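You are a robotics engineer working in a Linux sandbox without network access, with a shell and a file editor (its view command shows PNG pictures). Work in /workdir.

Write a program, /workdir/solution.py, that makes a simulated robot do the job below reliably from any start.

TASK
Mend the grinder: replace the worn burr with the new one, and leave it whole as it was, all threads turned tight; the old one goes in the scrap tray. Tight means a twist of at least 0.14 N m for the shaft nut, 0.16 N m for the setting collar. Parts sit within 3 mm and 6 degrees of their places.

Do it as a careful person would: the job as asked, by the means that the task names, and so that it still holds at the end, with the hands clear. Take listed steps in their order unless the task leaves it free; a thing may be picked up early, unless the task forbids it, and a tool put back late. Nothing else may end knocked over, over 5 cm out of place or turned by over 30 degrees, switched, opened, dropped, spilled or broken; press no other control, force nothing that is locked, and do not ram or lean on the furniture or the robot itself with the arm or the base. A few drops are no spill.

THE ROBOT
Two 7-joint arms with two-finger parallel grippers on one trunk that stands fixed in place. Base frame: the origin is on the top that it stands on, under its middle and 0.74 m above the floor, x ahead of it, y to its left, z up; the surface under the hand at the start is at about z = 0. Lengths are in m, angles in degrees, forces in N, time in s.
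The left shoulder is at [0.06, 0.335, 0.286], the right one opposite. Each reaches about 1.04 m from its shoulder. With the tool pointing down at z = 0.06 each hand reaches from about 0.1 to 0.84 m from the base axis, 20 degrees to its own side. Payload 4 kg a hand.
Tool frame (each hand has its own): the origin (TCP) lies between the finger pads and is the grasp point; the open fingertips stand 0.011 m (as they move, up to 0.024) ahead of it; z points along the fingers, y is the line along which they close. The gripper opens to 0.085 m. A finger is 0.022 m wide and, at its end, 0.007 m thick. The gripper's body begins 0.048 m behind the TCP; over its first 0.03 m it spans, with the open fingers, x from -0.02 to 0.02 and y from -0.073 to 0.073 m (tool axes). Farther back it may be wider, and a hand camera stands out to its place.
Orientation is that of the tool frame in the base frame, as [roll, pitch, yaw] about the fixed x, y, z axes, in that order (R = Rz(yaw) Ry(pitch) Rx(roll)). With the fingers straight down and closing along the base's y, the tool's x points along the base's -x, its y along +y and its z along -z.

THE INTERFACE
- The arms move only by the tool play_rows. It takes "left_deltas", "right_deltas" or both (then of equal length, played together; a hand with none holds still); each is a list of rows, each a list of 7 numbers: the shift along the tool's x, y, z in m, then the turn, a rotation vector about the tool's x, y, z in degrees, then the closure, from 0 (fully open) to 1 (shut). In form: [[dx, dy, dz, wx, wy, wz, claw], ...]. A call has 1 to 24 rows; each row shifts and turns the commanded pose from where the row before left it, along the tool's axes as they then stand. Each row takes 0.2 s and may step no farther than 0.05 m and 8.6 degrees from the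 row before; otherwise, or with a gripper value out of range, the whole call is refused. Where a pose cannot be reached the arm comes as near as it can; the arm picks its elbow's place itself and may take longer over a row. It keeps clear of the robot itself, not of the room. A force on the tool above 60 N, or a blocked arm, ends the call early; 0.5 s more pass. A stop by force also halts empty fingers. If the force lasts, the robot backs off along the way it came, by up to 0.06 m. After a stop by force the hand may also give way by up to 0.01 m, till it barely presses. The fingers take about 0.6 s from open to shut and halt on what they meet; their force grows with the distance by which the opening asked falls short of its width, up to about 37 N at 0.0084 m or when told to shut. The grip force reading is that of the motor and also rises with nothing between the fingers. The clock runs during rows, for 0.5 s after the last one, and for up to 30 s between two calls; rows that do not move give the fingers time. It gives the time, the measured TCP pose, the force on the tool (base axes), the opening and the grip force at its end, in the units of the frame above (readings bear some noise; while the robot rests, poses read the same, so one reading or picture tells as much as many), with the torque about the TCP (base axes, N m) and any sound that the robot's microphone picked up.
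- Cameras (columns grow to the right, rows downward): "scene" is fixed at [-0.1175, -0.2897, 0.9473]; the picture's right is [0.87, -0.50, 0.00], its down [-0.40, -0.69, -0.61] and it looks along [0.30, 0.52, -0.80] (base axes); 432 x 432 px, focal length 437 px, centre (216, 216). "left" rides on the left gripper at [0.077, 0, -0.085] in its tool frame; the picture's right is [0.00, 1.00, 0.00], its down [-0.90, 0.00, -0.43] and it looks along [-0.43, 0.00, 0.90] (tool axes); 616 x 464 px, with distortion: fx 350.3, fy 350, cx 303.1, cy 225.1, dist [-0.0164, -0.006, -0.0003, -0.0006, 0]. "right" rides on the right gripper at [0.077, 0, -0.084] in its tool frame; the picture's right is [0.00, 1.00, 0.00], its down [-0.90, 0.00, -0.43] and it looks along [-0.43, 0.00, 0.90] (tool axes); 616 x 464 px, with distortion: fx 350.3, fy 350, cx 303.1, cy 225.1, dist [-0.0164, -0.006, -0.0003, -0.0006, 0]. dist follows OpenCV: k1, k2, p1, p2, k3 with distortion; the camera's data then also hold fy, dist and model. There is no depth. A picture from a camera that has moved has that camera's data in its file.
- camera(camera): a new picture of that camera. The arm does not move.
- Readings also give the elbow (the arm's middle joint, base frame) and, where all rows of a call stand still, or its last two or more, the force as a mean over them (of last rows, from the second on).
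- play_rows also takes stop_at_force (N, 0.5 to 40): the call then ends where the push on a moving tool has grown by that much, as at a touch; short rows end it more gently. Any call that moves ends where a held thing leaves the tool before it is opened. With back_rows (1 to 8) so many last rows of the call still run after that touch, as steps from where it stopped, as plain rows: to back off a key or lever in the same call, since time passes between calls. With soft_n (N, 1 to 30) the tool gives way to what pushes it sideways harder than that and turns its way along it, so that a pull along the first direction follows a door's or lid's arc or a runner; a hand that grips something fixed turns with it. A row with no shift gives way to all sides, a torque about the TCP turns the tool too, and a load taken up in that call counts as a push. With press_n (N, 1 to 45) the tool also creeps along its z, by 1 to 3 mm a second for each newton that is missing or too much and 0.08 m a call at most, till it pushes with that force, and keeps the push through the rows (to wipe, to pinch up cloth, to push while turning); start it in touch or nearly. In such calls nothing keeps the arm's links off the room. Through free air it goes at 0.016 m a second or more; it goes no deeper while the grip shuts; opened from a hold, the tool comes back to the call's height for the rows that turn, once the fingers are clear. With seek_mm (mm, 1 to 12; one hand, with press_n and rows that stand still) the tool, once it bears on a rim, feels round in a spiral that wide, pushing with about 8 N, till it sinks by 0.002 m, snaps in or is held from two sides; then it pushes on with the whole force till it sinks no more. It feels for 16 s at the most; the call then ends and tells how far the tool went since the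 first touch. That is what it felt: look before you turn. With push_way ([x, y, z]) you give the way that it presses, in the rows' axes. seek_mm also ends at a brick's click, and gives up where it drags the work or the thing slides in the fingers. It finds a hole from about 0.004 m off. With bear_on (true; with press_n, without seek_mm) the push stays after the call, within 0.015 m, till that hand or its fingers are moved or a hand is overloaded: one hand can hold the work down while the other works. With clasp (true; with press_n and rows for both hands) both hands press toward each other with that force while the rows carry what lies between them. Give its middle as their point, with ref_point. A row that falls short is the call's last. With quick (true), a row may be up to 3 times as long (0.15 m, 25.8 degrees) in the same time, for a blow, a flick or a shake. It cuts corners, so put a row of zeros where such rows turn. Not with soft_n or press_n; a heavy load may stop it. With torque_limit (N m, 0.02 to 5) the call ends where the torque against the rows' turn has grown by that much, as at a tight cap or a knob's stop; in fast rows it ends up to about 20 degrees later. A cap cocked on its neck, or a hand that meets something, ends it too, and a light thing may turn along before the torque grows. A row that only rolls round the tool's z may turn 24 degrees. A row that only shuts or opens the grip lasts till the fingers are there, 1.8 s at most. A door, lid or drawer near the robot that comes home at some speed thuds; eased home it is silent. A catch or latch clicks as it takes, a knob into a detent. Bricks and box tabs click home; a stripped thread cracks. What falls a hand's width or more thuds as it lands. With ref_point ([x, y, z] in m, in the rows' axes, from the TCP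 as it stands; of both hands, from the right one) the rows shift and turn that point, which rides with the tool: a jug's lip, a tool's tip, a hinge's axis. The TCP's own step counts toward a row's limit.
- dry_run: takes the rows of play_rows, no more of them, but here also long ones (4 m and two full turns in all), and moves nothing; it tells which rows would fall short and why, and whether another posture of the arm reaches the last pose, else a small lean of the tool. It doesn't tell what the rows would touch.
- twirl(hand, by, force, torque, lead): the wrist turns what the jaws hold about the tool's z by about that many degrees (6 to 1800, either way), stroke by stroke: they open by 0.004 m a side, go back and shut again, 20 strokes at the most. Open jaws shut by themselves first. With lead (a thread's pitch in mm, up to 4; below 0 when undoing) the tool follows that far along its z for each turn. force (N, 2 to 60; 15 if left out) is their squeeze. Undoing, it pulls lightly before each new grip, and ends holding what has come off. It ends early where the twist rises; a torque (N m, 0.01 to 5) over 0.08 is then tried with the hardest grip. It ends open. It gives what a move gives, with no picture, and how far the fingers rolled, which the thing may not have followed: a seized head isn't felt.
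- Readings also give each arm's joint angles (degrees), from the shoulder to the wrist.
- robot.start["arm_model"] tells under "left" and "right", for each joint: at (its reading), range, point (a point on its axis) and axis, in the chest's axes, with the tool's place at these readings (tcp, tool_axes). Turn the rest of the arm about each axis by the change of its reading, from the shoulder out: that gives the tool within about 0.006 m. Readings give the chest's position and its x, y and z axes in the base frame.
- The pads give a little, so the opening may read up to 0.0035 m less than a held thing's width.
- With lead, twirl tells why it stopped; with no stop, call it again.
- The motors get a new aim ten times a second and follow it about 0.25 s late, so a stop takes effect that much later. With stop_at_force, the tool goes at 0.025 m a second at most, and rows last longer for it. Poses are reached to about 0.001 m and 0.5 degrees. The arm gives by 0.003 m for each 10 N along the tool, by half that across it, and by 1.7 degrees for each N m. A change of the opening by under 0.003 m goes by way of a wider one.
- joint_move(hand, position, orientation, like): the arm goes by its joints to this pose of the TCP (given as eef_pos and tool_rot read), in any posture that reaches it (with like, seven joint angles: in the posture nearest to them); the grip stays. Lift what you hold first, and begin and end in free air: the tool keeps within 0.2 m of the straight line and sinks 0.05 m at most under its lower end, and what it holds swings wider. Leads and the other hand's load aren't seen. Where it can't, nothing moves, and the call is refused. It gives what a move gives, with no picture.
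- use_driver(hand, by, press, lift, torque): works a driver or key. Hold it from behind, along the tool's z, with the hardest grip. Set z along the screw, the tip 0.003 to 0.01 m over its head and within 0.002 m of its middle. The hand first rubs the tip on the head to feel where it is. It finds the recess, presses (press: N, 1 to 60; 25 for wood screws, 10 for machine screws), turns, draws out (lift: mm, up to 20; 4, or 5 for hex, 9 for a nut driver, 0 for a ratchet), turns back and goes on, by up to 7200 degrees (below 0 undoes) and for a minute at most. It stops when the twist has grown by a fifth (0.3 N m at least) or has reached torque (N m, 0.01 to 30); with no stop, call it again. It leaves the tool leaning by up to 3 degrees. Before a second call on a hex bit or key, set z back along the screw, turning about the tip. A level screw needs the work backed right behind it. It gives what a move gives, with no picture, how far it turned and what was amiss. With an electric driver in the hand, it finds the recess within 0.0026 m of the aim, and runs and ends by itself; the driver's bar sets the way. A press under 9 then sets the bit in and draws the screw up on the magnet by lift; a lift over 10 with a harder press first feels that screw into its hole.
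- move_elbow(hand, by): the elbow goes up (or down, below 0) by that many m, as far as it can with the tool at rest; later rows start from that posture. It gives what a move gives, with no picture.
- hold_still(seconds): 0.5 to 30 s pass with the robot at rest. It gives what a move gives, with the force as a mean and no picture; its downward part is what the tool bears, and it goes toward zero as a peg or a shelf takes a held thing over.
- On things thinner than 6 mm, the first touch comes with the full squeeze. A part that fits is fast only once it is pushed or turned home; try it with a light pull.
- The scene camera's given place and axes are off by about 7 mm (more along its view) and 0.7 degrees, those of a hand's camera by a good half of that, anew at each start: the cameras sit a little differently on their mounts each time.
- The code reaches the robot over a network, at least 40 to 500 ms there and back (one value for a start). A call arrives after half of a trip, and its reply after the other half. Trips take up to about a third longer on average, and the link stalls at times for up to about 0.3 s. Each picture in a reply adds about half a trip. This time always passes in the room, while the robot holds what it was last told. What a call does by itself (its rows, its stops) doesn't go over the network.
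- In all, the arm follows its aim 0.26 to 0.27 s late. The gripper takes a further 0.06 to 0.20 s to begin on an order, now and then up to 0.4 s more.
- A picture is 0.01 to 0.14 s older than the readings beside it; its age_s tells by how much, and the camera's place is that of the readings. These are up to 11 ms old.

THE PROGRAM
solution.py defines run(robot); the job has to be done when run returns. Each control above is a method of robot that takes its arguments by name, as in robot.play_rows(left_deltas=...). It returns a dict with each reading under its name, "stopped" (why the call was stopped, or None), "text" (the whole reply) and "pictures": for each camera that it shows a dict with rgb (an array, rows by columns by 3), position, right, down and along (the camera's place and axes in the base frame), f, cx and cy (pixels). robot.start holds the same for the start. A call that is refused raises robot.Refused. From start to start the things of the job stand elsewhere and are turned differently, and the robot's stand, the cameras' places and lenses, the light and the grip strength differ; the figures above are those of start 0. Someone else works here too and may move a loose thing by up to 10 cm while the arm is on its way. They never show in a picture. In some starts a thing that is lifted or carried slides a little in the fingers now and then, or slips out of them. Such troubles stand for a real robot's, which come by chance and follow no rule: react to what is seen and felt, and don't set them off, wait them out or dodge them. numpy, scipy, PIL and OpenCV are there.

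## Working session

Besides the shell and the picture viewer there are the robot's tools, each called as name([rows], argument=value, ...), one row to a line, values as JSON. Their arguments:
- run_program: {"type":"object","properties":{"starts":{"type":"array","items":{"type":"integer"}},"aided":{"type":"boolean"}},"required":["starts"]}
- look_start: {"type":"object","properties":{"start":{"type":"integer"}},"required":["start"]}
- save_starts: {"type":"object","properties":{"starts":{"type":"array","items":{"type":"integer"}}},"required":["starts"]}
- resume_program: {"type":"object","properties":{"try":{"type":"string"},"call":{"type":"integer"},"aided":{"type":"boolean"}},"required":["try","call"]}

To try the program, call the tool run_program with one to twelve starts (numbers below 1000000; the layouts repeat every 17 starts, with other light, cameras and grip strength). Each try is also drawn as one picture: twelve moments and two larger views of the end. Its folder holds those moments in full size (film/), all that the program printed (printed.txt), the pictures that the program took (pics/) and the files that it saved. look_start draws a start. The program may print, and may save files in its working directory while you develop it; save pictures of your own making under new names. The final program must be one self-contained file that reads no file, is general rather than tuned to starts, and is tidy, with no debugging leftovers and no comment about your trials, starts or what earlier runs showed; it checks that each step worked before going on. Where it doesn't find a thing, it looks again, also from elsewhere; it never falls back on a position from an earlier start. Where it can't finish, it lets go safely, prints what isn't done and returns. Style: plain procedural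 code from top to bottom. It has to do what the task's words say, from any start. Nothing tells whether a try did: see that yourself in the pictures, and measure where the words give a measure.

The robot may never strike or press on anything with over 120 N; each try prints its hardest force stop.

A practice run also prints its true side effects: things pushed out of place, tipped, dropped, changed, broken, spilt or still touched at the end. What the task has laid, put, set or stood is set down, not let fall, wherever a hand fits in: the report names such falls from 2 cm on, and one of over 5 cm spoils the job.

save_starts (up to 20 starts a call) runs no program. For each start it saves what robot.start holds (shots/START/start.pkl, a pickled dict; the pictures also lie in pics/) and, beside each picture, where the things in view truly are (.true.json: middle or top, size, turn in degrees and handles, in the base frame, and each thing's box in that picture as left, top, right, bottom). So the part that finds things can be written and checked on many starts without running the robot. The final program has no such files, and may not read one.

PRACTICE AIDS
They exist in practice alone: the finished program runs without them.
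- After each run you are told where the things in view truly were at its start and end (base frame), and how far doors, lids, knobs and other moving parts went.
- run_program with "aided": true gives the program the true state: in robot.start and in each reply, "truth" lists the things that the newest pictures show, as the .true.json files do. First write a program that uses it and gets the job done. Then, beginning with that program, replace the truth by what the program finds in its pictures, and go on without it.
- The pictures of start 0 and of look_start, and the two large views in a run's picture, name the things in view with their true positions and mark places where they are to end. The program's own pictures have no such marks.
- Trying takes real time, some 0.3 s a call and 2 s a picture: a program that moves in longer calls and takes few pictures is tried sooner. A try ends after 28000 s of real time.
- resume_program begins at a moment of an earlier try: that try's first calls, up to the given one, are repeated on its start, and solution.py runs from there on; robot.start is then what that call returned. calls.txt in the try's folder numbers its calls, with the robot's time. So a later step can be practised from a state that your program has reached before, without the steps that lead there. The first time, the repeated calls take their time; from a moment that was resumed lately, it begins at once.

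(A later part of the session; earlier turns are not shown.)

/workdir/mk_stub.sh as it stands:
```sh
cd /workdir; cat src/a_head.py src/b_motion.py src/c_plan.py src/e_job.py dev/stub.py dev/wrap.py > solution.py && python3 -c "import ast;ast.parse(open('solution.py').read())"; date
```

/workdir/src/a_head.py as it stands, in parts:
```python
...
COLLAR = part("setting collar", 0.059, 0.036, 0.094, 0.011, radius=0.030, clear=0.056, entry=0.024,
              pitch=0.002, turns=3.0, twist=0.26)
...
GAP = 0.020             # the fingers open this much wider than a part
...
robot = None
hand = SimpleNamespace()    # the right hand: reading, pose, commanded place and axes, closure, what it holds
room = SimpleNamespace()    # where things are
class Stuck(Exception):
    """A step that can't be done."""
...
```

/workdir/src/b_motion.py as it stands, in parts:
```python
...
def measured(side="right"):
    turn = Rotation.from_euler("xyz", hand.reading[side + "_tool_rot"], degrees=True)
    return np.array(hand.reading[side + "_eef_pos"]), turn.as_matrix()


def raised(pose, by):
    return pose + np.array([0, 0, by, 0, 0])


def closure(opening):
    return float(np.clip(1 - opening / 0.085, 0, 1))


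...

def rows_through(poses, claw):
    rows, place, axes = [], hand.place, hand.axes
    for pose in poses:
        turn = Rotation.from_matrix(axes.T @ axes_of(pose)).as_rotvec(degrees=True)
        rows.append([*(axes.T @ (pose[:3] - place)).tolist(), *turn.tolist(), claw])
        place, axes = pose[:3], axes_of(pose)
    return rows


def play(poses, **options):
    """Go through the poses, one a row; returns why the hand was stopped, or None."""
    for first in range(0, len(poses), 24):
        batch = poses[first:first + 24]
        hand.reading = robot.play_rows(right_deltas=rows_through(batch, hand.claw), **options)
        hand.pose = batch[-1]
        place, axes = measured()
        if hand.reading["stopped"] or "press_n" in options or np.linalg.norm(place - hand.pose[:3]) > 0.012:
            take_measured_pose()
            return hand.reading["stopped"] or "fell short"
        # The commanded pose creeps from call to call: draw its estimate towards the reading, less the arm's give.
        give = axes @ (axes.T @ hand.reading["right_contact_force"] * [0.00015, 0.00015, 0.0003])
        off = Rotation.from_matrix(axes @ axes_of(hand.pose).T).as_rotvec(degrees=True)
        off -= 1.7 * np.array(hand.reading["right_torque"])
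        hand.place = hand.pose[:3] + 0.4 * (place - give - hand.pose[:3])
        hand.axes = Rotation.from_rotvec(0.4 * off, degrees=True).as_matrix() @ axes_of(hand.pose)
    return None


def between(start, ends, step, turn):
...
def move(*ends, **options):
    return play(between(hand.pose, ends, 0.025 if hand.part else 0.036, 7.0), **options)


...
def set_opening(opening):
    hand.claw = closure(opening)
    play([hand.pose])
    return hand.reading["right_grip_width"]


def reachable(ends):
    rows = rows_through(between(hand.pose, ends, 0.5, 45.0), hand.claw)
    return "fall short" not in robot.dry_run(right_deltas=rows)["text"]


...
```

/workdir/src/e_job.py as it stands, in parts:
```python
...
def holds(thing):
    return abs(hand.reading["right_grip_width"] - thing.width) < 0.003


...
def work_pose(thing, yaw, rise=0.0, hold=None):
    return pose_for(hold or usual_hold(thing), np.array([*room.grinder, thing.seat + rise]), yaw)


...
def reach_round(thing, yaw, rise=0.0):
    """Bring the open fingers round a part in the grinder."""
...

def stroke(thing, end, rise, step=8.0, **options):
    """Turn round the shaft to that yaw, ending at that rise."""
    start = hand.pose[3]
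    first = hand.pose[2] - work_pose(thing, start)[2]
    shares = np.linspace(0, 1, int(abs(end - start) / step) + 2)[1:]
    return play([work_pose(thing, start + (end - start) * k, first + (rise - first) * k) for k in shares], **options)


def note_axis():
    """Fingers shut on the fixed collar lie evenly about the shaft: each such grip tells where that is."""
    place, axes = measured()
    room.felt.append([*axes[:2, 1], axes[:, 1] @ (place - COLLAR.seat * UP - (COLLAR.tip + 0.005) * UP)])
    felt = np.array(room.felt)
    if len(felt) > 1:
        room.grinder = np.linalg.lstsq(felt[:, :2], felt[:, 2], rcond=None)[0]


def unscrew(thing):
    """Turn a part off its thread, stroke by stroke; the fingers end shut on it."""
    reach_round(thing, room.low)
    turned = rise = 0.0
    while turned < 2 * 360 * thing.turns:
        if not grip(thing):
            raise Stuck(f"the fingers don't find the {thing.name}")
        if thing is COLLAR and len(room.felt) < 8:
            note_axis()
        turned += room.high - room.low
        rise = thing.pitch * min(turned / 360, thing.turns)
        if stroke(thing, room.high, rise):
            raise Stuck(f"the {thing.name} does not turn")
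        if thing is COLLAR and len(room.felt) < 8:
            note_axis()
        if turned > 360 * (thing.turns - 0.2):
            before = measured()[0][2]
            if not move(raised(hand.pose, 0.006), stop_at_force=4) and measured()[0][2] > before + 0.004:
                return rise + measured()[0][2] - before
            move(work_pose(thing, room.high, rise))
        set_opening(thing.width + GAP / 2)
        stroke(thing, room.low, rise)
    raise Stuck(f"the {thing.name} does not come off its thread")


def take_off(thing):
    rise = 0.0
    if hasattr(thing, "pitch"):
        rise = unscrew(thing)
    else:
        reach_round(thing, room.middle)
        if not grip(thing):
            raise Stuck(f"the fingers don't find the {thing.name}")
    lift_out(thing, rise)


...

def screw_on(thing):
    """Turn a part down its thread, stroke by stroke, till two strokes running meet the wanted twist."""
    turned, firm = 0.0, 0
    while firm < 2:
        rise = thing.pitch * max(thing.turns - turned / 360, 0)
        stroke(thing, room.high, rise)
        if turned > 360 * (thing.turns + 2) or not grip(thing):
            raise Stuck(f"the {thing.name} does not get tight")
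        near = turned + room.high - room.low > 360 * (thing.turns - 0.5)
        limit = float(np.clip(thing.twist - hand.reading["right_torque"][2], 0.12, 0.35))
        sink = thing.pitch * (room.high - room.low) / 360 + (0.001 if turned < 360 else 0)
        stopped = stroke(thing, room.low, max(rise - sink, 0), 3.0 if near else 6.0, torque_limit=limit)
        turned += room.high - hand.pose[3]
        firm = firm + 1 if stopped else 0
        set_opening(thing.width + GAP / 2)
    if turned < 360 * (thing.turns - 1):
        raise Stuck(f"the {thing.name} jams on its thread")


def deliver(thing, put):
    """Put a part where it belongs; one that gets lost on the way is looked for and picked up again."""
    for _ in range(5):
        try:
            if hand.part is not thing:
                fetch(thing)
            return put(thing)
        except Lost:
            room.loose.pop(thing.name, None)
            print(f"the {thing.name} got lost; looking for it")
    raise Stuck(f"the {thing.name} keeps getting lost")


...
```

```bash
cd /workdir; grep -n "screw_on\|fit\|==" runs/026_start0/log.txt | cut -c1-300 | sed -n '1,400p' | grep -v "dry_run" | awk 'NR<=200' | cut -d: -f2- | sed 's/put_together\///; s/deliver\///' | grep -v "set_opening" | cut -c1-270 | tail -150
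```

```text
== take_apart bean throat call 32 t 36.6
== take_apart setting collar call 48 t 55.7
== take_apart grinding ring call 102 t 170.4
== take_apart shaft nut call 118 t 193.1
== take_apart feed worm call 202 t 372.6
== take_apart worn burr call 218 t 393.7
== put_together new burr call 238 t 419.6
251 fit/see_hold/snap camera 
252 fit/settle/move/play 1 t 435.1 [0.1658, 0.2286, 0.1887] [-179.8, 10.0, -37.4] F [-0.8, -0.1, -0.5] T -0.01 w 0.0192   [('w burr', [0.163, 0.231, 0.158], -162.0, 0)]
253 fit/settle/move/play 1 t 435.9 [0.1658, 0.2285, 0.1885] [-179.8, 10.0, -37.4] F [0.2, 0.2, -0.6] T -0.02 w 0.0192   [('w burr', [0.163, 0.231, 0.158], -162.0, 0)]
254 fit/settle/move/play 1 t 436.7 [0.1666, 0.2277, 0.188] [179.6, 9.9, -37.5] F [-0.1, 0.1, -1.3] T -0.04 w 0.0192   [('w burr', [0.164, 0.23, 0.158], -162.0, 1)]
255 fit/feel_down/move/play 3 4 t 439.8 [0.1667, 0.2283, 0.135] [-179.9, 10.0, -37.4] F [0.1, -0.3, 0.3] T -0.01 w 0.0192 stopped in row 3 (right hand): the force on the tool changed by as much as was asked; the commanded pose now l  [('w burr', [0.164, 0.23, 0.105], -1
== put_together feed worm call 258 t 442.3
272 fit/see_hold/snap camera 
273 fit/settle/move/play 1 t 460.3 [0.1665, 0.2278, 0.173] [180.0, 10.0, -37.3] F [0.1, -0.1, 0.6] T 0.0 w 0.0211   [('d worm', [0.164, 0.23, 0.152], -82.0, 0)]
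274 fit/settle/move/play 1 t 461.1 [0.1667, 0.2278, 0.1722] [180.0, 10.0, -37.3] F [0.1, -0.3, -0.1] T -0.04 w 0.0211   [('d worm', [0.164, 0.23, 0.151], -82.0, 0)]
275 fit/feel_down/move/play 2 4 t 463.3 [0.1668, 0.2278, 0.1446] [-180.0, 10.0, -37.8] F [-0.1, 0.5, -0.1] T 0.01 w 0.0211 stopped in row 2 (right hand): the force on the tool changed by as much as was asked; the commanded pose now l  [('d worm', [0.164, 0.23, 0.124], -
== put_together shaft nut call 278 t 465.9
290 fit/see_hold/snap camera 
291 fit/settle/move/play 1 t 480.8 [0.1672, 0.2283, 0.1723] [179.8, 9.9, -37.4] F [0.1, -0.5, -0.6] T -0.03 w 0.0197   [('ft nut', [0.165, 0.23, 0.151], -103.0, 1)]
292 fit/feel_down/move/play 1 4 t 482.2 [0.1661, 0.2286, 0.1617] [179.8, 10.0, -37.4] F [0.1, -0.6, 0.1] T -0.01 w 0.0191 stopped in row 1 (right hand): the force on the tool changed by as much as was asked; the commanded pose now l  [('ft nut', [0.164, 0.23, 0.14], -10
294 screw_on/stroke/play 7 t 485.5 [0.168, 0.231, 0.1631] [-179.8, 10.0, 16.4] F [-0.4, -0.2, 0.5] T 0.01 w 0.0304   [('ft nut', [0.164, 0.23, 0.14], -106.0, 0)]
296 screw_on/stroke/play 19 0.23 t 491.2 [0.1639, 0.2258, 0.1625] [180.0, 10.2, -91.9] F [-1.5, -3.8, 4.5] T 0.01 w 0.0198   [('ft nut', [0.164, 0.23, 0.14], 146.0, 0)]
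298 screw_on/stroke/play 14 t 496.4 [0.1687, 0.2309, 0.1623] [179.9, 9.7, 16.5] F [-0.2, 0.0, -0.7] T -0.01 w 0.0297   [('ft nut', [0.164, 0.23, 0.14], 146.0, 0)]
300 screw_on/stroke/play 19 0.23 t 502.1 [0.1638, 0.2258, 0.1618] [179.9, 9.7, -91.7] F [0.6, -3.1, 5.4] T -0.01 w 0.02   [('ft nut', [0.164, 0.23, 0.14], 39.0, 0)]
302 screw_on/stroke/play 14 t 507.2 [0.1689, 0.2319, 0.1624] [180.0, 10.2, 16.5] F [0.3, -0.4, -0.1] T -0.02 w 0.0296   [('ft nut', [0.164, 0.23, 0.14], 38.0, 0)]
304 screw_on/stroke/play 19 0.19 t 513.0 [0.1641, 0.226, 0.1615] [-179.9, 9.8, -91.3] F [-0.4, -3.3, 3.3] T 0.0 w 0.02   [('ft nut', [0.164, 0.23, 0.139], -68.0, 0)]
306 screw_on/stroke/play 14 t 518.2 [0.1684, 0.2304, 0.1615] [-179.9, 9.8, 16.6] F [-0.5, 0.0, 0.1] T 0.01 w 0.0296   [('ft nut', [0.164, 0.23, 0.139], -68.0, 0)]
308 screw_on/stroke/play 19 0.2 t 524.0 [0.164, 0.2261, 0.161] [179.8, 9.9, -91.6] F [-2.3, -1.6, 1.6] T 0.05 w 0.0201   [('ft nut', [0.164, 0.23, 0.139], -175.0, 0)]
310 screw_on/stroke/play 14 t 529.1 [0.1684, 0.2316, 0.1611] [-179.7, 10.0, 16.5] F [-0.5, -0.4, -0.4] T -0.02 w 0.0297   [('ft nut', [0.164, 0.23, 0.139], -175.0, 0)]
312 screw_on/stroke/play 19 0.25 t 534.9 [0.1639, 0.2265, 0.1609] [-179.9, 9.9, -91.5] F [0.4, -2.7, 0.2] T 0.07 w 0.0192   [('ft nut', [0.164, 0.23, 0.139], 86.0, 0)]
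314 screw_on/stroke/play 14 t 539.7 [0.1686, 0.2309, 0.161] [-180.0, 10.0, 16.6] F [-0.6, 0.9, 0.6] T 0.01 w 0.0303   [('ft nut', [0.164, 0.23, 0.139], 86.0, 0)]
316 screw_on/stroke/play 19 0.2 t 545.2 [0.1637, 0.2254, 0.1611] [-179.9, 9.9, -91.6] F [-0.2, -5.2, 1.3] T 0.02 w 0.0193   [('ft nut', [0.164, 0.23, 0.139], -21.0, 0)]
318 screw_on/stroke/play 14 t 550.4 [0.1689, 0.2322, 0.1608] [180.0, 10.2, 16.7] F [-0.1, 1.0, 0.1] T 0.02 w 0.0301   [('ft nut', [0.164, 0.23, 0.139], -21.0, 0)]
320 screw_on/stroke/play 19 0.22 t 556.1 [0.1637, 0.2247, 0.1613] [-179.7, 9.9, -91.2] F [0.2, -3.6, 2.2] T 0.01 w 0.0187   [('ft nut', [0.164, 0.23, 0.138], -127.0, 0)]
322 screw_on/stroke/play 14 t 561.5 [0.1685, 0.231, 0.1606] [-180.0, 10.0, 16.5] F [-0.7, 0.7, -0.5] T 0.01 w 0.0302   [('ft nut', [0.164, 0.23, 0.138], -127.0, 0)]
324 screw_on/stroke/play 19 0.21 t 567.1 [0.1638, 0.2261, 0.1605] [-180.0, 9.7, -91.6] F [-1.4, -4.9, 2.6] T 0.04 w 0.0185   [('ft nut', [0.164, 0.23, 0.138], 125.0, 0)]
326 screw_on/stroke/play 14 t 572.3 [0.1678, 0.2315, 0.1598] [-179.9, 9.9, 16.6] F [-0.9, 0.1, -0.1] T 0.02 w 0.0297   [('ft nut', [0.164, 0.23, 0.138], 124.0, 0)]
328 screw_on/stroke/play 19 0.24 t 578.6 [0.164, 0.226, 0.1595] [-179.9, 9.8, -91.4] F [0.5, -1.6, -1.3] T 0.04 w 0.0188   [('ft nut', [0.164, 0.23, 0.138], 17.0, 0)]
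330 screw_on/stroke/play 14 t 584.0 [0.1688, 0.231, 0.1603] [-179.9, 9.8, 16.7] F [-0.6, 0.1, 0.1] T 0.01 w 0.03   [('ft nut', [0.164, 0.23, 0.138], 16.0, 0)]
332 screw_on/stroke/play 19 0.23 t 589.7 [0.1638, 0.226, 0.16] [180.0, 9.9, -91.7] F [-0.7, -3.8, -0.5] T -0.01 w 0.0187   [('ft nut', [0.164, 0.23, 0.137], -92.0, 0)]
334 screw_on/stroke/play 14 t 594.5 [0.1684, 0.2309, 0.1602] [-179.9, 10.0, 16.4] F [-0.8, 0.4, 0.9] T 0.02 w 0.0298   [('ft nut', [0.164, 0.23, 0.137], -92.0, 0)]
336 screw_on/stroke/play 19 0.22 t 600.2 [0.1639, 0.2258, 0.1597] [-180.0, 9.8, -91.3] F [-1.4, -4.4, 0.7] T 0.03 w 0.0188   [('ft nut', [0.164, 0.23, 0.137], 160.0, 0)]
338 screw_on/stroke/play 14 t 605.3 [0.1692, 0.2308, 0.1591] [-179.9, 10.0, 16.6] F [-0.4, -0.1, -0.5] T 0.02 w 0.0302   [('ft nut', [0.164, 0.23, 0.137], 160.0, 0)]
340 screw_on/stroke/play 19 0.21 t 610.9 [0.1639, 0.2257, 0.1592] [-180.0, 9.6, -91.5] F [0.1, -4.3, 1.1] T 0.04 w 0.0189   [('ft nut', [0.164, 0.23, 0.137], 52.0, 0)]
342 screw_on/stroke/play 14 t 616.1 [0.1682, 0.2315, 0.1594] [-179.7, 10.1, 16.7] F [0.4, -0.2, -0.4] T 0.02 w 0.0301   [('ft nut', [0.164, 0.23, 0.137], 52.0, 0)]
344 screw_on/stroke/play 19 0.2 t 621.8 [0.1637, 0.2256, 0.1594] [-179.9, 9.7, -91.4] F [-1.1, -4.6, 1.1] T 0.04 w 0.0189   [('ft nut', [0.164, 0.23, 0.136], -55.0, 0)]
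346 screw_on/stroke/play 14 t 627.0 [0.1687, 0.2315, 0.1585] [-179.9, 10.0, 16.6] F [0.1, 0.5, 0.6] T 0.01 w 0.0299   [('ft nut', [0.164, 0.23, 0.136], -55.0, 0)]
348 screw_on/stroke/play 19 0.22 t 632.5 [0.1639, 0.2259, 0.1587] [179.9, 9.9, -91.8] F [0.2, -3.6, 0.6] T -0.02 w 0.0188   [('ft nut', [0.164, 0.23, 0.136], -164.0, 0)]
350 screw_on/stroke/play 14 t 637.3 [0.1692, 0.2313, 0.1586] [180.0, 10.0, 16.8] F [-0.5, -0.6, -0.8] T -0.01 w 0.03   [('ft nut', [0.164, 0.23, 0.136], -164.0, 0)]
352 screw_on/stroke/play 24 0.2 t 644.0 [0.1667, 0.2259, 0.1583] [-179.7, 10.0, -53.3] F [2.9, -2.8, 1.3] T 0.03 w 0.0188   [('ft nut', [0.164, 0.23, 0.136], 126.0, 0)]
353 screw_on/stroke/play 13 0.2 t 647.2 [0.1637, 0.2251, 0.1583] [180.0, 9.8, -91.7] F [1.0, -2.5, 0.8] T 0.03 w 0.0188   [('ft nut', [0.164, 0.23, 0.136], 88.0, 0)]
355 screw_on/stroke/play 14 t 651.9 [0.1679, 0.2315, 0.158] [-179.8, 9.9, 16.9] F [0.1, 0.5, 0.3] T 0.0 w 0.0301   [('ft nut', [0.164, 0.23, 0.136], 88.0, 0)]
357 screw_on/stroke/play 24 0.23 t 659.4 [0.1662, 0.227, 0.1578] [-179.9, 9.9, -53.2] F [0.5, 0.0, -1.7] T 0.02 w 0.0194   [('ft nut', [0.164, 0.23, 0.136], 18.0, 0)]
358 screw_on/stroke/play 13 0.23 t 662.6 [0.1637, 0.2261, 0.1575] [180.0, 9.9, -91.5] F [0.1, -0.5, -4.0] T 0.01 w 0.0188   [('ft nut', [0.164, 0.23, 0.136], -20.0, 0)]
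360 screw_on/stroke/play 14 t 668.0 [0.1682, 0.2308, 0.1577] [-180.0, 10.2, 16.5] F [0.3, -0.3, 1.1] T 0.01 w 0.03   [('ft nut', [0.164, 0.23, 0.136], -20.0, 0)]
362 screw_on/stroke/play 24 0.21 t 673.1 [0.1681, 0.2292, 0.158] [-179.8, 9.9, -9.6] F [-0.7, 0.1, 0.6] T -0.09 w 0.0194 stopped in row 10 (right hand): the torque grew by the amount asked; the commanded pose is now the measured on  [('ft nut', [0.164, 0.23, 0.136], -45
364 screw_on/stroke/play 4 t 676.0 [0.1669, 0.2304, 0.1578] [-180.0, 10.1, 16.6] F [-0.1, -0.4, 0.7] T -0.01 w 0.0301   [('ft nut', [0.164, 0.23, 0.136], -45.0, 0)]
366 screw_on/stroke/play 24 0.21 t 678.4 [0.1675, 0.2311, 0.1583] [179.7, 10.2, 14.6] F [-0.5, -0.1, 0.5] T -0.07 w 0.0198 stopped in row 3 (right hand): the torque grew by the amount asked; the commanded pose is now the measured one  [('ft nut', [0.164, 0.23, 0.136], -
== put_together grinding ring call 369 t 680.9
381 fit/see_hold/snap camera 
382 fit/settle/move/play 2 t 697.7 [0.1665, 0.2276, 0.1585] [-180.0, 9.9, -37.4] F [-0.8, -0.4, -0.7] T 0.0 w 0.044   [('g ring', [0.164, 0.229, 0.136], -83.0, 0)]
383 fit/feel_down/move/play 2 4 t 699.9 [0.1661, 0.2285, 0.1285] [-180.0, 9.9, -37.3] F [0.2, 0.7, -1.5] T 0.0 w 0.044 stopped in row 2 (right hand): the force on the tool changed by as much as was asked; the commanded pose now l  [('g ring', [0.164, 0.23, 0.106], -83.0
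== put_together setting collar call 386 t 702.1
400 fit/see_hold/snap camera 
401 fit/settle/move/play 2 t 720.2 [0.1664, 0.2278, 0.1538] [-179.8, 10.1, -37.5] F [-0.5, -0.7, 0.5] T 0.01 w 0.0586   [('collar', [0.165, 0.229, 0.142], -136.0, 0)]
402 fit/settle/move/play 1 t 721.0 [0.1652, 0.2283, 0.1538] [-179.8, 10.0, -37.5] F [-0.7, -0.2, -0.2] T 0.0 w 0.0586   [('collar', [0.164, 0.229, 0.142], -136.0, 0)]
403 fit/settle/move/play 1 t 721.8 [0.1653, 0.2282, 0.1537] [-179.8, 10.0, -37.5] F [-0.4, -0.6, -0.2] T 0.02 w 0.0586   [('collar', [0.164, 0.229, 0.142], -136.0, 0)]
404 fit/settle/move/play 1 t 722.6 [0.1658, 0.2292, 0.154] [179.7, 10.0, -37.6] F [0.6, 0.7, -0.3] T 0.01 w 0.0586   [('collar', [0.164, 0.231, 0.143], -136.0, 0)]
405 fit/feel_down/move/play 2 4 t 724.5 [0.1656, 0.2289, 0.1298] [179.7, 10.0, -37.6] F [-0.1, -0.1, 0.9] T -0.02 w 0.0586 stopped in row 2 (right hand): the force on the tool changed by as much as was asked; the commanded pose now l  [('collar', [0.164, 0.23, 0.118], -
407 screw_on/stroke/play 7 t 727.9 [0.1674, 0.23, 0.1297] [179.8, 10.0, 16.6] F [0.4, 0.4, 0.2] T 0.01 w 0.0796   [('collar', [0.164, 0.23, 0.118], -136.0, 0)]
409 screw_on/stroke/play 19 0.22 t 733.8 [0.1639, 0.2268, 0.1296] [180.0, 9.9, -91.8] F [0.6, -4.5, 2.1] T 0.04 w 0.0587   [('collar', [0.164, 0.23, 0.118], 116.0, 0)]
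411 screw_on/stroke/play 14 t 738.9 [0.1678, 0.2306, 0.1292] [-179.8, 9.8, 16.5] F [-0.1, 0.5, -0.5] T -0.01 w 0.0691   [('collar', [0.164, 0.23, 0.118], 116.0, 0)]
413 screw_on/stroke/play 19 0.25 t 744.8 [0.164, 0.2273, 0.1295] [-179.9, 10.0, -91.5] F [-1.5, -3.7, 5.0] T 0.03 w 0.0582   [('collar', [0.164, 0.23, 0.117], 8.0, 0)]
415 screw_on/stroke/play 14 t 749.6 [0.1673, 0.2307, 0.129] [179.8, 10.1, 16.5] F [0.2, 1.4, 0.0] T 0.02 w 0.0695   [('collar', [0.164, 0.23, 0.117], 8.0, 0)]
417 screw_on/stroke/play 19 0.25 t 755.3 [0.164, 0.2278, 0.1289] [179.9, 10.1, -91.4] F [-1.4, -3.1, 4.9] T 0.02 w 0.0585   [('collar', [0.164, 0.23, 0.116], -100.0, 0)]
419 screw_on/stroke/play 14 t 760.5 [0.167, 0.2306, 0.1286] [179.9, 9.8, 16.8] F [-0.4, 1.1, -0.6] T 0.01 w 0.0699   [('collar', [0.164, 0.23, 0.116], -100.0, 0)]
421 screw_on/stroke/play 19 0.32 t 766.3 [0.1637, 0.2271, 0.1277] [179.9, 9.9, -91.5] F [-0.7, -0.8, 2.3] T 0.01 w 0.059   [('collar', [0.164, 0.23, 0.116], 152.0, 0)]
423 screw_on/stroke/play 14 t 770.7 [0.1675, 0.2308, 0.1274] [-180.0, 9.9, 16.5] F [0.3, 0.1, 0.7] T -0.04 w 0.0689   [('collar', [0.164, 0.23, 0.116], 151.0, 0)]
425 screw_on/stroke/play 19 0.24000000000000002 t 776.8 [0.1638, 0.2273, 0.1286] [-179.9, 10.1, -91.5] F [-1.3, -2.9, 2.8] T 0.02 w 0.0591   [('collar', [0.164, 0.23, 0.115], 44.0, 0)]
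427 screw_on/stroke/play 14 t 781.6 [0.1668, 0.2305, 0.1279] [-179.9, 9.9, 16.5] F [-0.4, 0.2, 0.4] T 0.01 w 0.069   [('collar', [0.164, 0.23, 0.115], 43.0, 0)]
429 screw_on/stroke/play 19 0.24000000000000002 t 787.7 [0.164, 0.2273, 0.1275] [180.0, 10.1, -91.3] F [-1.9, -2.0, 3.3] T 0.06 w 0.0589   [('collar', [0.164, 0.23, 0.115], -64.0, 0)]
431 screw_on/stroke/play 14 t 792.8 [0.1675, 0.23, 0.1263] [-180.0, 10.0, 16.6] F [0.2, 0.3, 0.1] T -0.03 w 0.0687   [('collar', [0.164, 0.23, 0.115], -64.0, 0)]
433 screw_on/stroke/play 19 0.25 t 798.6 [0.1638, 0.2271, 0.1266] [-180.0, 9.8, -91.7] F [-0.5, -2.6, 1.5] T 0.03 w 0.0585   [('collar', [0.164, 0.23, 0.114], -172.0, 0)]
435 screw_on/stroke/play 14 t 803.3 [0.1669, 0.2301, 0.1261] [179.7, 10.1, 16.5] F [-0.6, -0.7, -0.1] T 0.0 w 0.069   [('collar', [0.164, 0.23, 0.114], -172.0, 0)]
437 screw_on/stroke/play 19 0.24000000000000002 t 809.3 [0.1639, 0.2273, 0.1256] [-179.7, 10.0, -91.2] F [-2.3, -1.3, -0.9] T 0.04 w 0.0586   [('collar', [0.164, 0.23, 0.113], 80.0, 0)]
439 screw_on/stroke/play 14 t 814.0 [0.1666, 0.2299, 0.125] [-179.9, 10.0, 16.5] F [0.4, -0.3, 0.0] T -0.01 w 0.0698   [('collar', [0.164, 0.23, 0.113], 80.0, 0)]
441 screw_on/stroke/play 24 0.25 t 821.0 [0.1657, 0.2278, 0.1251] [-179.8, 10.1, -53.3] F [-2.3, 2.1, -0.8] T 0.04 w 0.0587   [('collar', [0.164, 0.23, 0.113], 10.0, 0)]
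442 screw_on/stroke/play 13 0.25 t 824.2 [0.164, 0.2275, 0.1245] [-179.9, 10.0, -91.2] F [-1.5, -2.3, -0.2] T 0.02 w 0.0587   [('collar', [0.164, 0.23, 0.113], -28.0, 0)]
444 screw_on/stroke/play 14 t 829.2 [0.1671, 0.2301, 0.1255] [180.0, 10.2, 16.5] F [-0.2, 0.3, 0.4] T 0.0 w 0.0689   [('collar', [0.164, 0.23, 0.113], -28.0, 0)]
446 screw_on/stroke/play 24 0.28 t 836.0 [0.1656, 0.2277, 0.1253] [-179.9, 10.0, -53.6] F [1.2, 0.0, 2.6] T 0.06 w 0.0594   [('collar', [0.164, 0.23, 0.112], -98.0, 0)]
447 screw_on/stroke/play 13 0.28 t 840.8 [0.164, 0.2273, 0.1252] [-179.9, 10.0, -90.8] F [-1.9, -3.4, 2.9] T 0.3 w 0.0594   [('collar', [0.164, 0.23, 0.112], -135.0, 0)]
449 screw_on/stroke/play 14 t 846.0 [0.1671, 0.2295, 0.1237] [-179.8, 10.1, 16.9] F [0.4, -0.4, 0.0] T -0.01 w 0.0694   [('collar', [0.164, 0.23, 0.112], -135.0, 0)]
451 screw_on/stroke/play 24 0.25 t 848.3 [0.1663, 0.2305, 0.1246] [-179.9, 10.2, 15.0] F [-1.3, 0.8, 0.7] T -0.27 w 0.0583 stopped in row 2 (right hand): the torque grew by the amount asked; the commanded pose is now the measured one  [('collar', [0.164, 0.23, 0.112], -
453 screw_on/stroke/play 1 t 850.4 [0.1673, 0.2308, 0.1237] [-179.9, 10.1, 16.7] F [0.1, 0.1, -0.1] T 0.02 w 0.0695   [('collar', [0.164, 0.23, 0.112], -134.0, 0)]
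455 screw_on/stroke/play 24 0.26 t 852.8 [0.1663, 0.2308, 0.1242] [-179.8, 10.0, 15.0] F [-0.8, 0.1, 0.7] T -0.24 w 0.0586 stopped in row 2 (right hand): the torque grew by the amount asked; the commanded pose is now the measured one  [('collar', [0.164, 0.23, 0.112], -
== put_together bean throat call 458 t 855.3
473 fit/see_hold/snap camera 
474 fit/settle/move/play 1 t 873.3 [0.1662, 0.2286, 0.1834] [179.9, 10.1, -37.7] F [0.1, 0.1, -0.1] T 0.0 w 0.0539   [('throat', [0.164, 0.23, 0.161], -83.0, 0)]
475 fit/feel_down/move/play 2 4 t 875.2 [0.1662, 0.2286, 0.1594] [180.0, 10.1, -37.2] F [-0.2, -1.4, 0.4] T -0.01 w 0.0539 stopped in row 2 (right hand): the force on the tool changed by as much as was asked; the commanded pose now l  [('throat', [0.164, 0.23, 0.137], -
```

View /workdir/runs/026_start0/film.png

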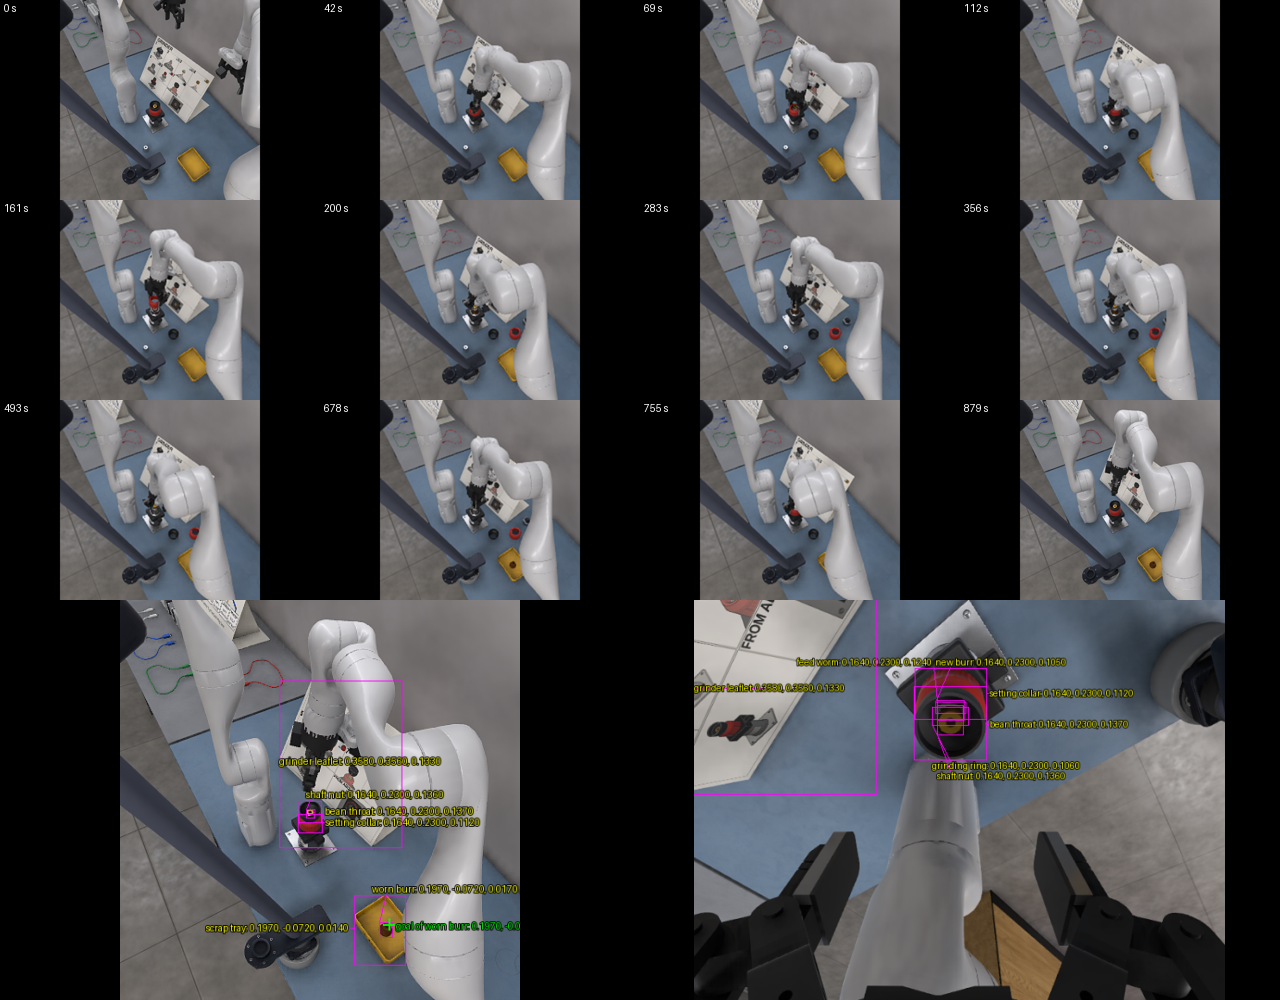

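```bash
cd /workdir && python3 - <<'E'
s=open('src/b_motion.py').read()
s=s.replace('''def rows_through(poses, claw):
    rows, place, axes = [], hand.place, hand.axes
    for pose in poses:
''','''def rows_through(poses, claws):
    rows, place, axes = [], hand.place, hand.axes
    for pose, claw in zip(poses, claws):
''')
s=s.replace('''def play(poses, **options):
    """Go through the poses, one a row; returns why the hand was stopped, or None."""
    for first in range(0, len(poses), 24):
        batch = poses[first:first + 24]
        hand.reading = robot.play_rows(right_deltas=rows_through(batch, hand.claw), **options)
        hand.pose = batch[-1]
''','''def play(poses, claws=None, **options):
    """Go through the poses, one a row; returns why the hand was stopped, or None."""
    claws = claws or [hand.claw] * len(poses)
    for first in range(0, len(poses), 24):
        rows = rows_through(poses[first:first + 24], claws[first:])
        hand.reading = robot.play_rows(right_deltas=rows, **options)
        hand.pose, hand.claw = poses[first + len(rows) - 1], rows[-1][6]
''')
s=s.replace('''    hand.claw = closure(opening)
    play([hand.pose])
    return hand.reading["right_grip_width"]
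''','''    play([hand.pose], [closure(opening)])
''')
s=s.replace('''    rows = rows_through(between(hand.pose, ends, 0.5, 45.0), hand.claw)
    return "fall short" not in robot.dry_run(right_deltas=rows)["text"]''','''    poses = between(hand.pose, ends, 0.5, 45.0)
    return "fall short" not in robot.dry_run(right_deltas=rows_through(poses, [hand.claw] * len(poses)))["text"]''')
open('src/b_motion.py','w').write(s)

s=open('src/e_job.py').read()
a=s.index('def stroke('); b=s.index('def note_axis')
s=s[:a]+'''def arc(thing, end, rise, step=8.0):
    """The poses that turn the hand round the shaft to that yaw, ending at that rise."""
    start = hand.pose[3]
    first = hand.pose[2] - work_pose(thing, start)[2]
    shares = np.linspace(0, 1, int(abs(end - start) / step) + 2)[1:]
    return [work_pose(thing, start + (end - start) * k, first + (rise - first) * k) for k in shares]


def regrip(thing, yaw, rise):
    """Open, turn round the shaft to that yaw and shut on the part again."""
    poses = [hand.pose, *arc(thing, yaw, rise)]
    poses += poses[-1:] * 2
    stopped = play(poses, [closure(thing.width + GAP / 2)] * (len(poses) - 1) + [1.0])
    if stopped or not holds(thing):
        raise Stuck(f"the fingers don't find the {thing.name}")


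'''+s[b:]
a=s.index('def unscrew('); b=s.index('def take_off')
s=s[:a]+'''def unscrew(thing):
    """Turn a part off its thread, stroke by stroke; the fingers end shut on it. Returns how far it has risen."""
    reach_round(thing, room.low)
    turned = rise = 0.0
    while turned < 2 * 360 * thing.turns:
        regrip(thing, room.low, rise)
        if thing is COLLAR and len(room.felt) < 8:
            note_axis()
        turned += room.high - room.low
        rise = thing.pitch * min(turned / 360, thing.turns)
        if play(arc(thing, room.high, rise)):
            raise Stuck(f"the {thing.name} does not turn")
        if thing is COLLAR and len(room.felt) < 8:
            note_axis()
        if turned > 360 * (thing.turns - 0.2):
            before = measured()[0][2]
            if not move(raised(hand.pose, 0.006), stop_at_force=4) and measured()[0][2] > before + 0.004:
                return rise + measured()[0][2] - before
            move(work_pose(thing, room.high, rise))
    raise Stuck(f"the {thing.name} does not come off its thread")


'''+s[b:]
a=s.index('def screw_on('); b=s.index('def deliver')
s=s[:a]+'''def screw_on(thing):
    """Turn a part down its thread, stroke by stroke, till two strokes running meet the wanted twist."""
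    turned, firm = 0.0, 0
    while firm < 2:
        if turned > 360 * (thing.turns + 2):
            raise Stuck(f"the {thing.name} does not get tight")
        rise = thing.pitch * max(thing.turns - turned / 360, 0)
        near = turned + room.high - room.low > 360 * (thing.turns - 0.3)
        sweep = min(room.high - room.low, 69 if near else 180)
        regrip(thing, room.low + sweep, rise)
        limit = float(np.clip(thing.twist - hand.reading["right_torque"][2], 0.12, 0.35))
        sink = thing.pitch * sweep / 360 + (0.001 if turned < 360 else 0)
        stopped = play(arc(thing, room.low, max(rise - sink, 0), 3.0 if near else 8.0), torque_limit=limit)
        turned += room.low + sweep - hand.pose[3]
        firm = firm + 1 if stopped else 0
    set_opening(thing.width + GAP / 2)
    if turned < 360 * (thing.turns - 1):
        raise Stuck(f"the {thing.name} jams on its thread")


'''+s[b:]
open('src/e_job.py','w').write(s)
E
sh mk_stub.sh
```

```text
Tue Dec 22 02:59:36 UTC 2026
```

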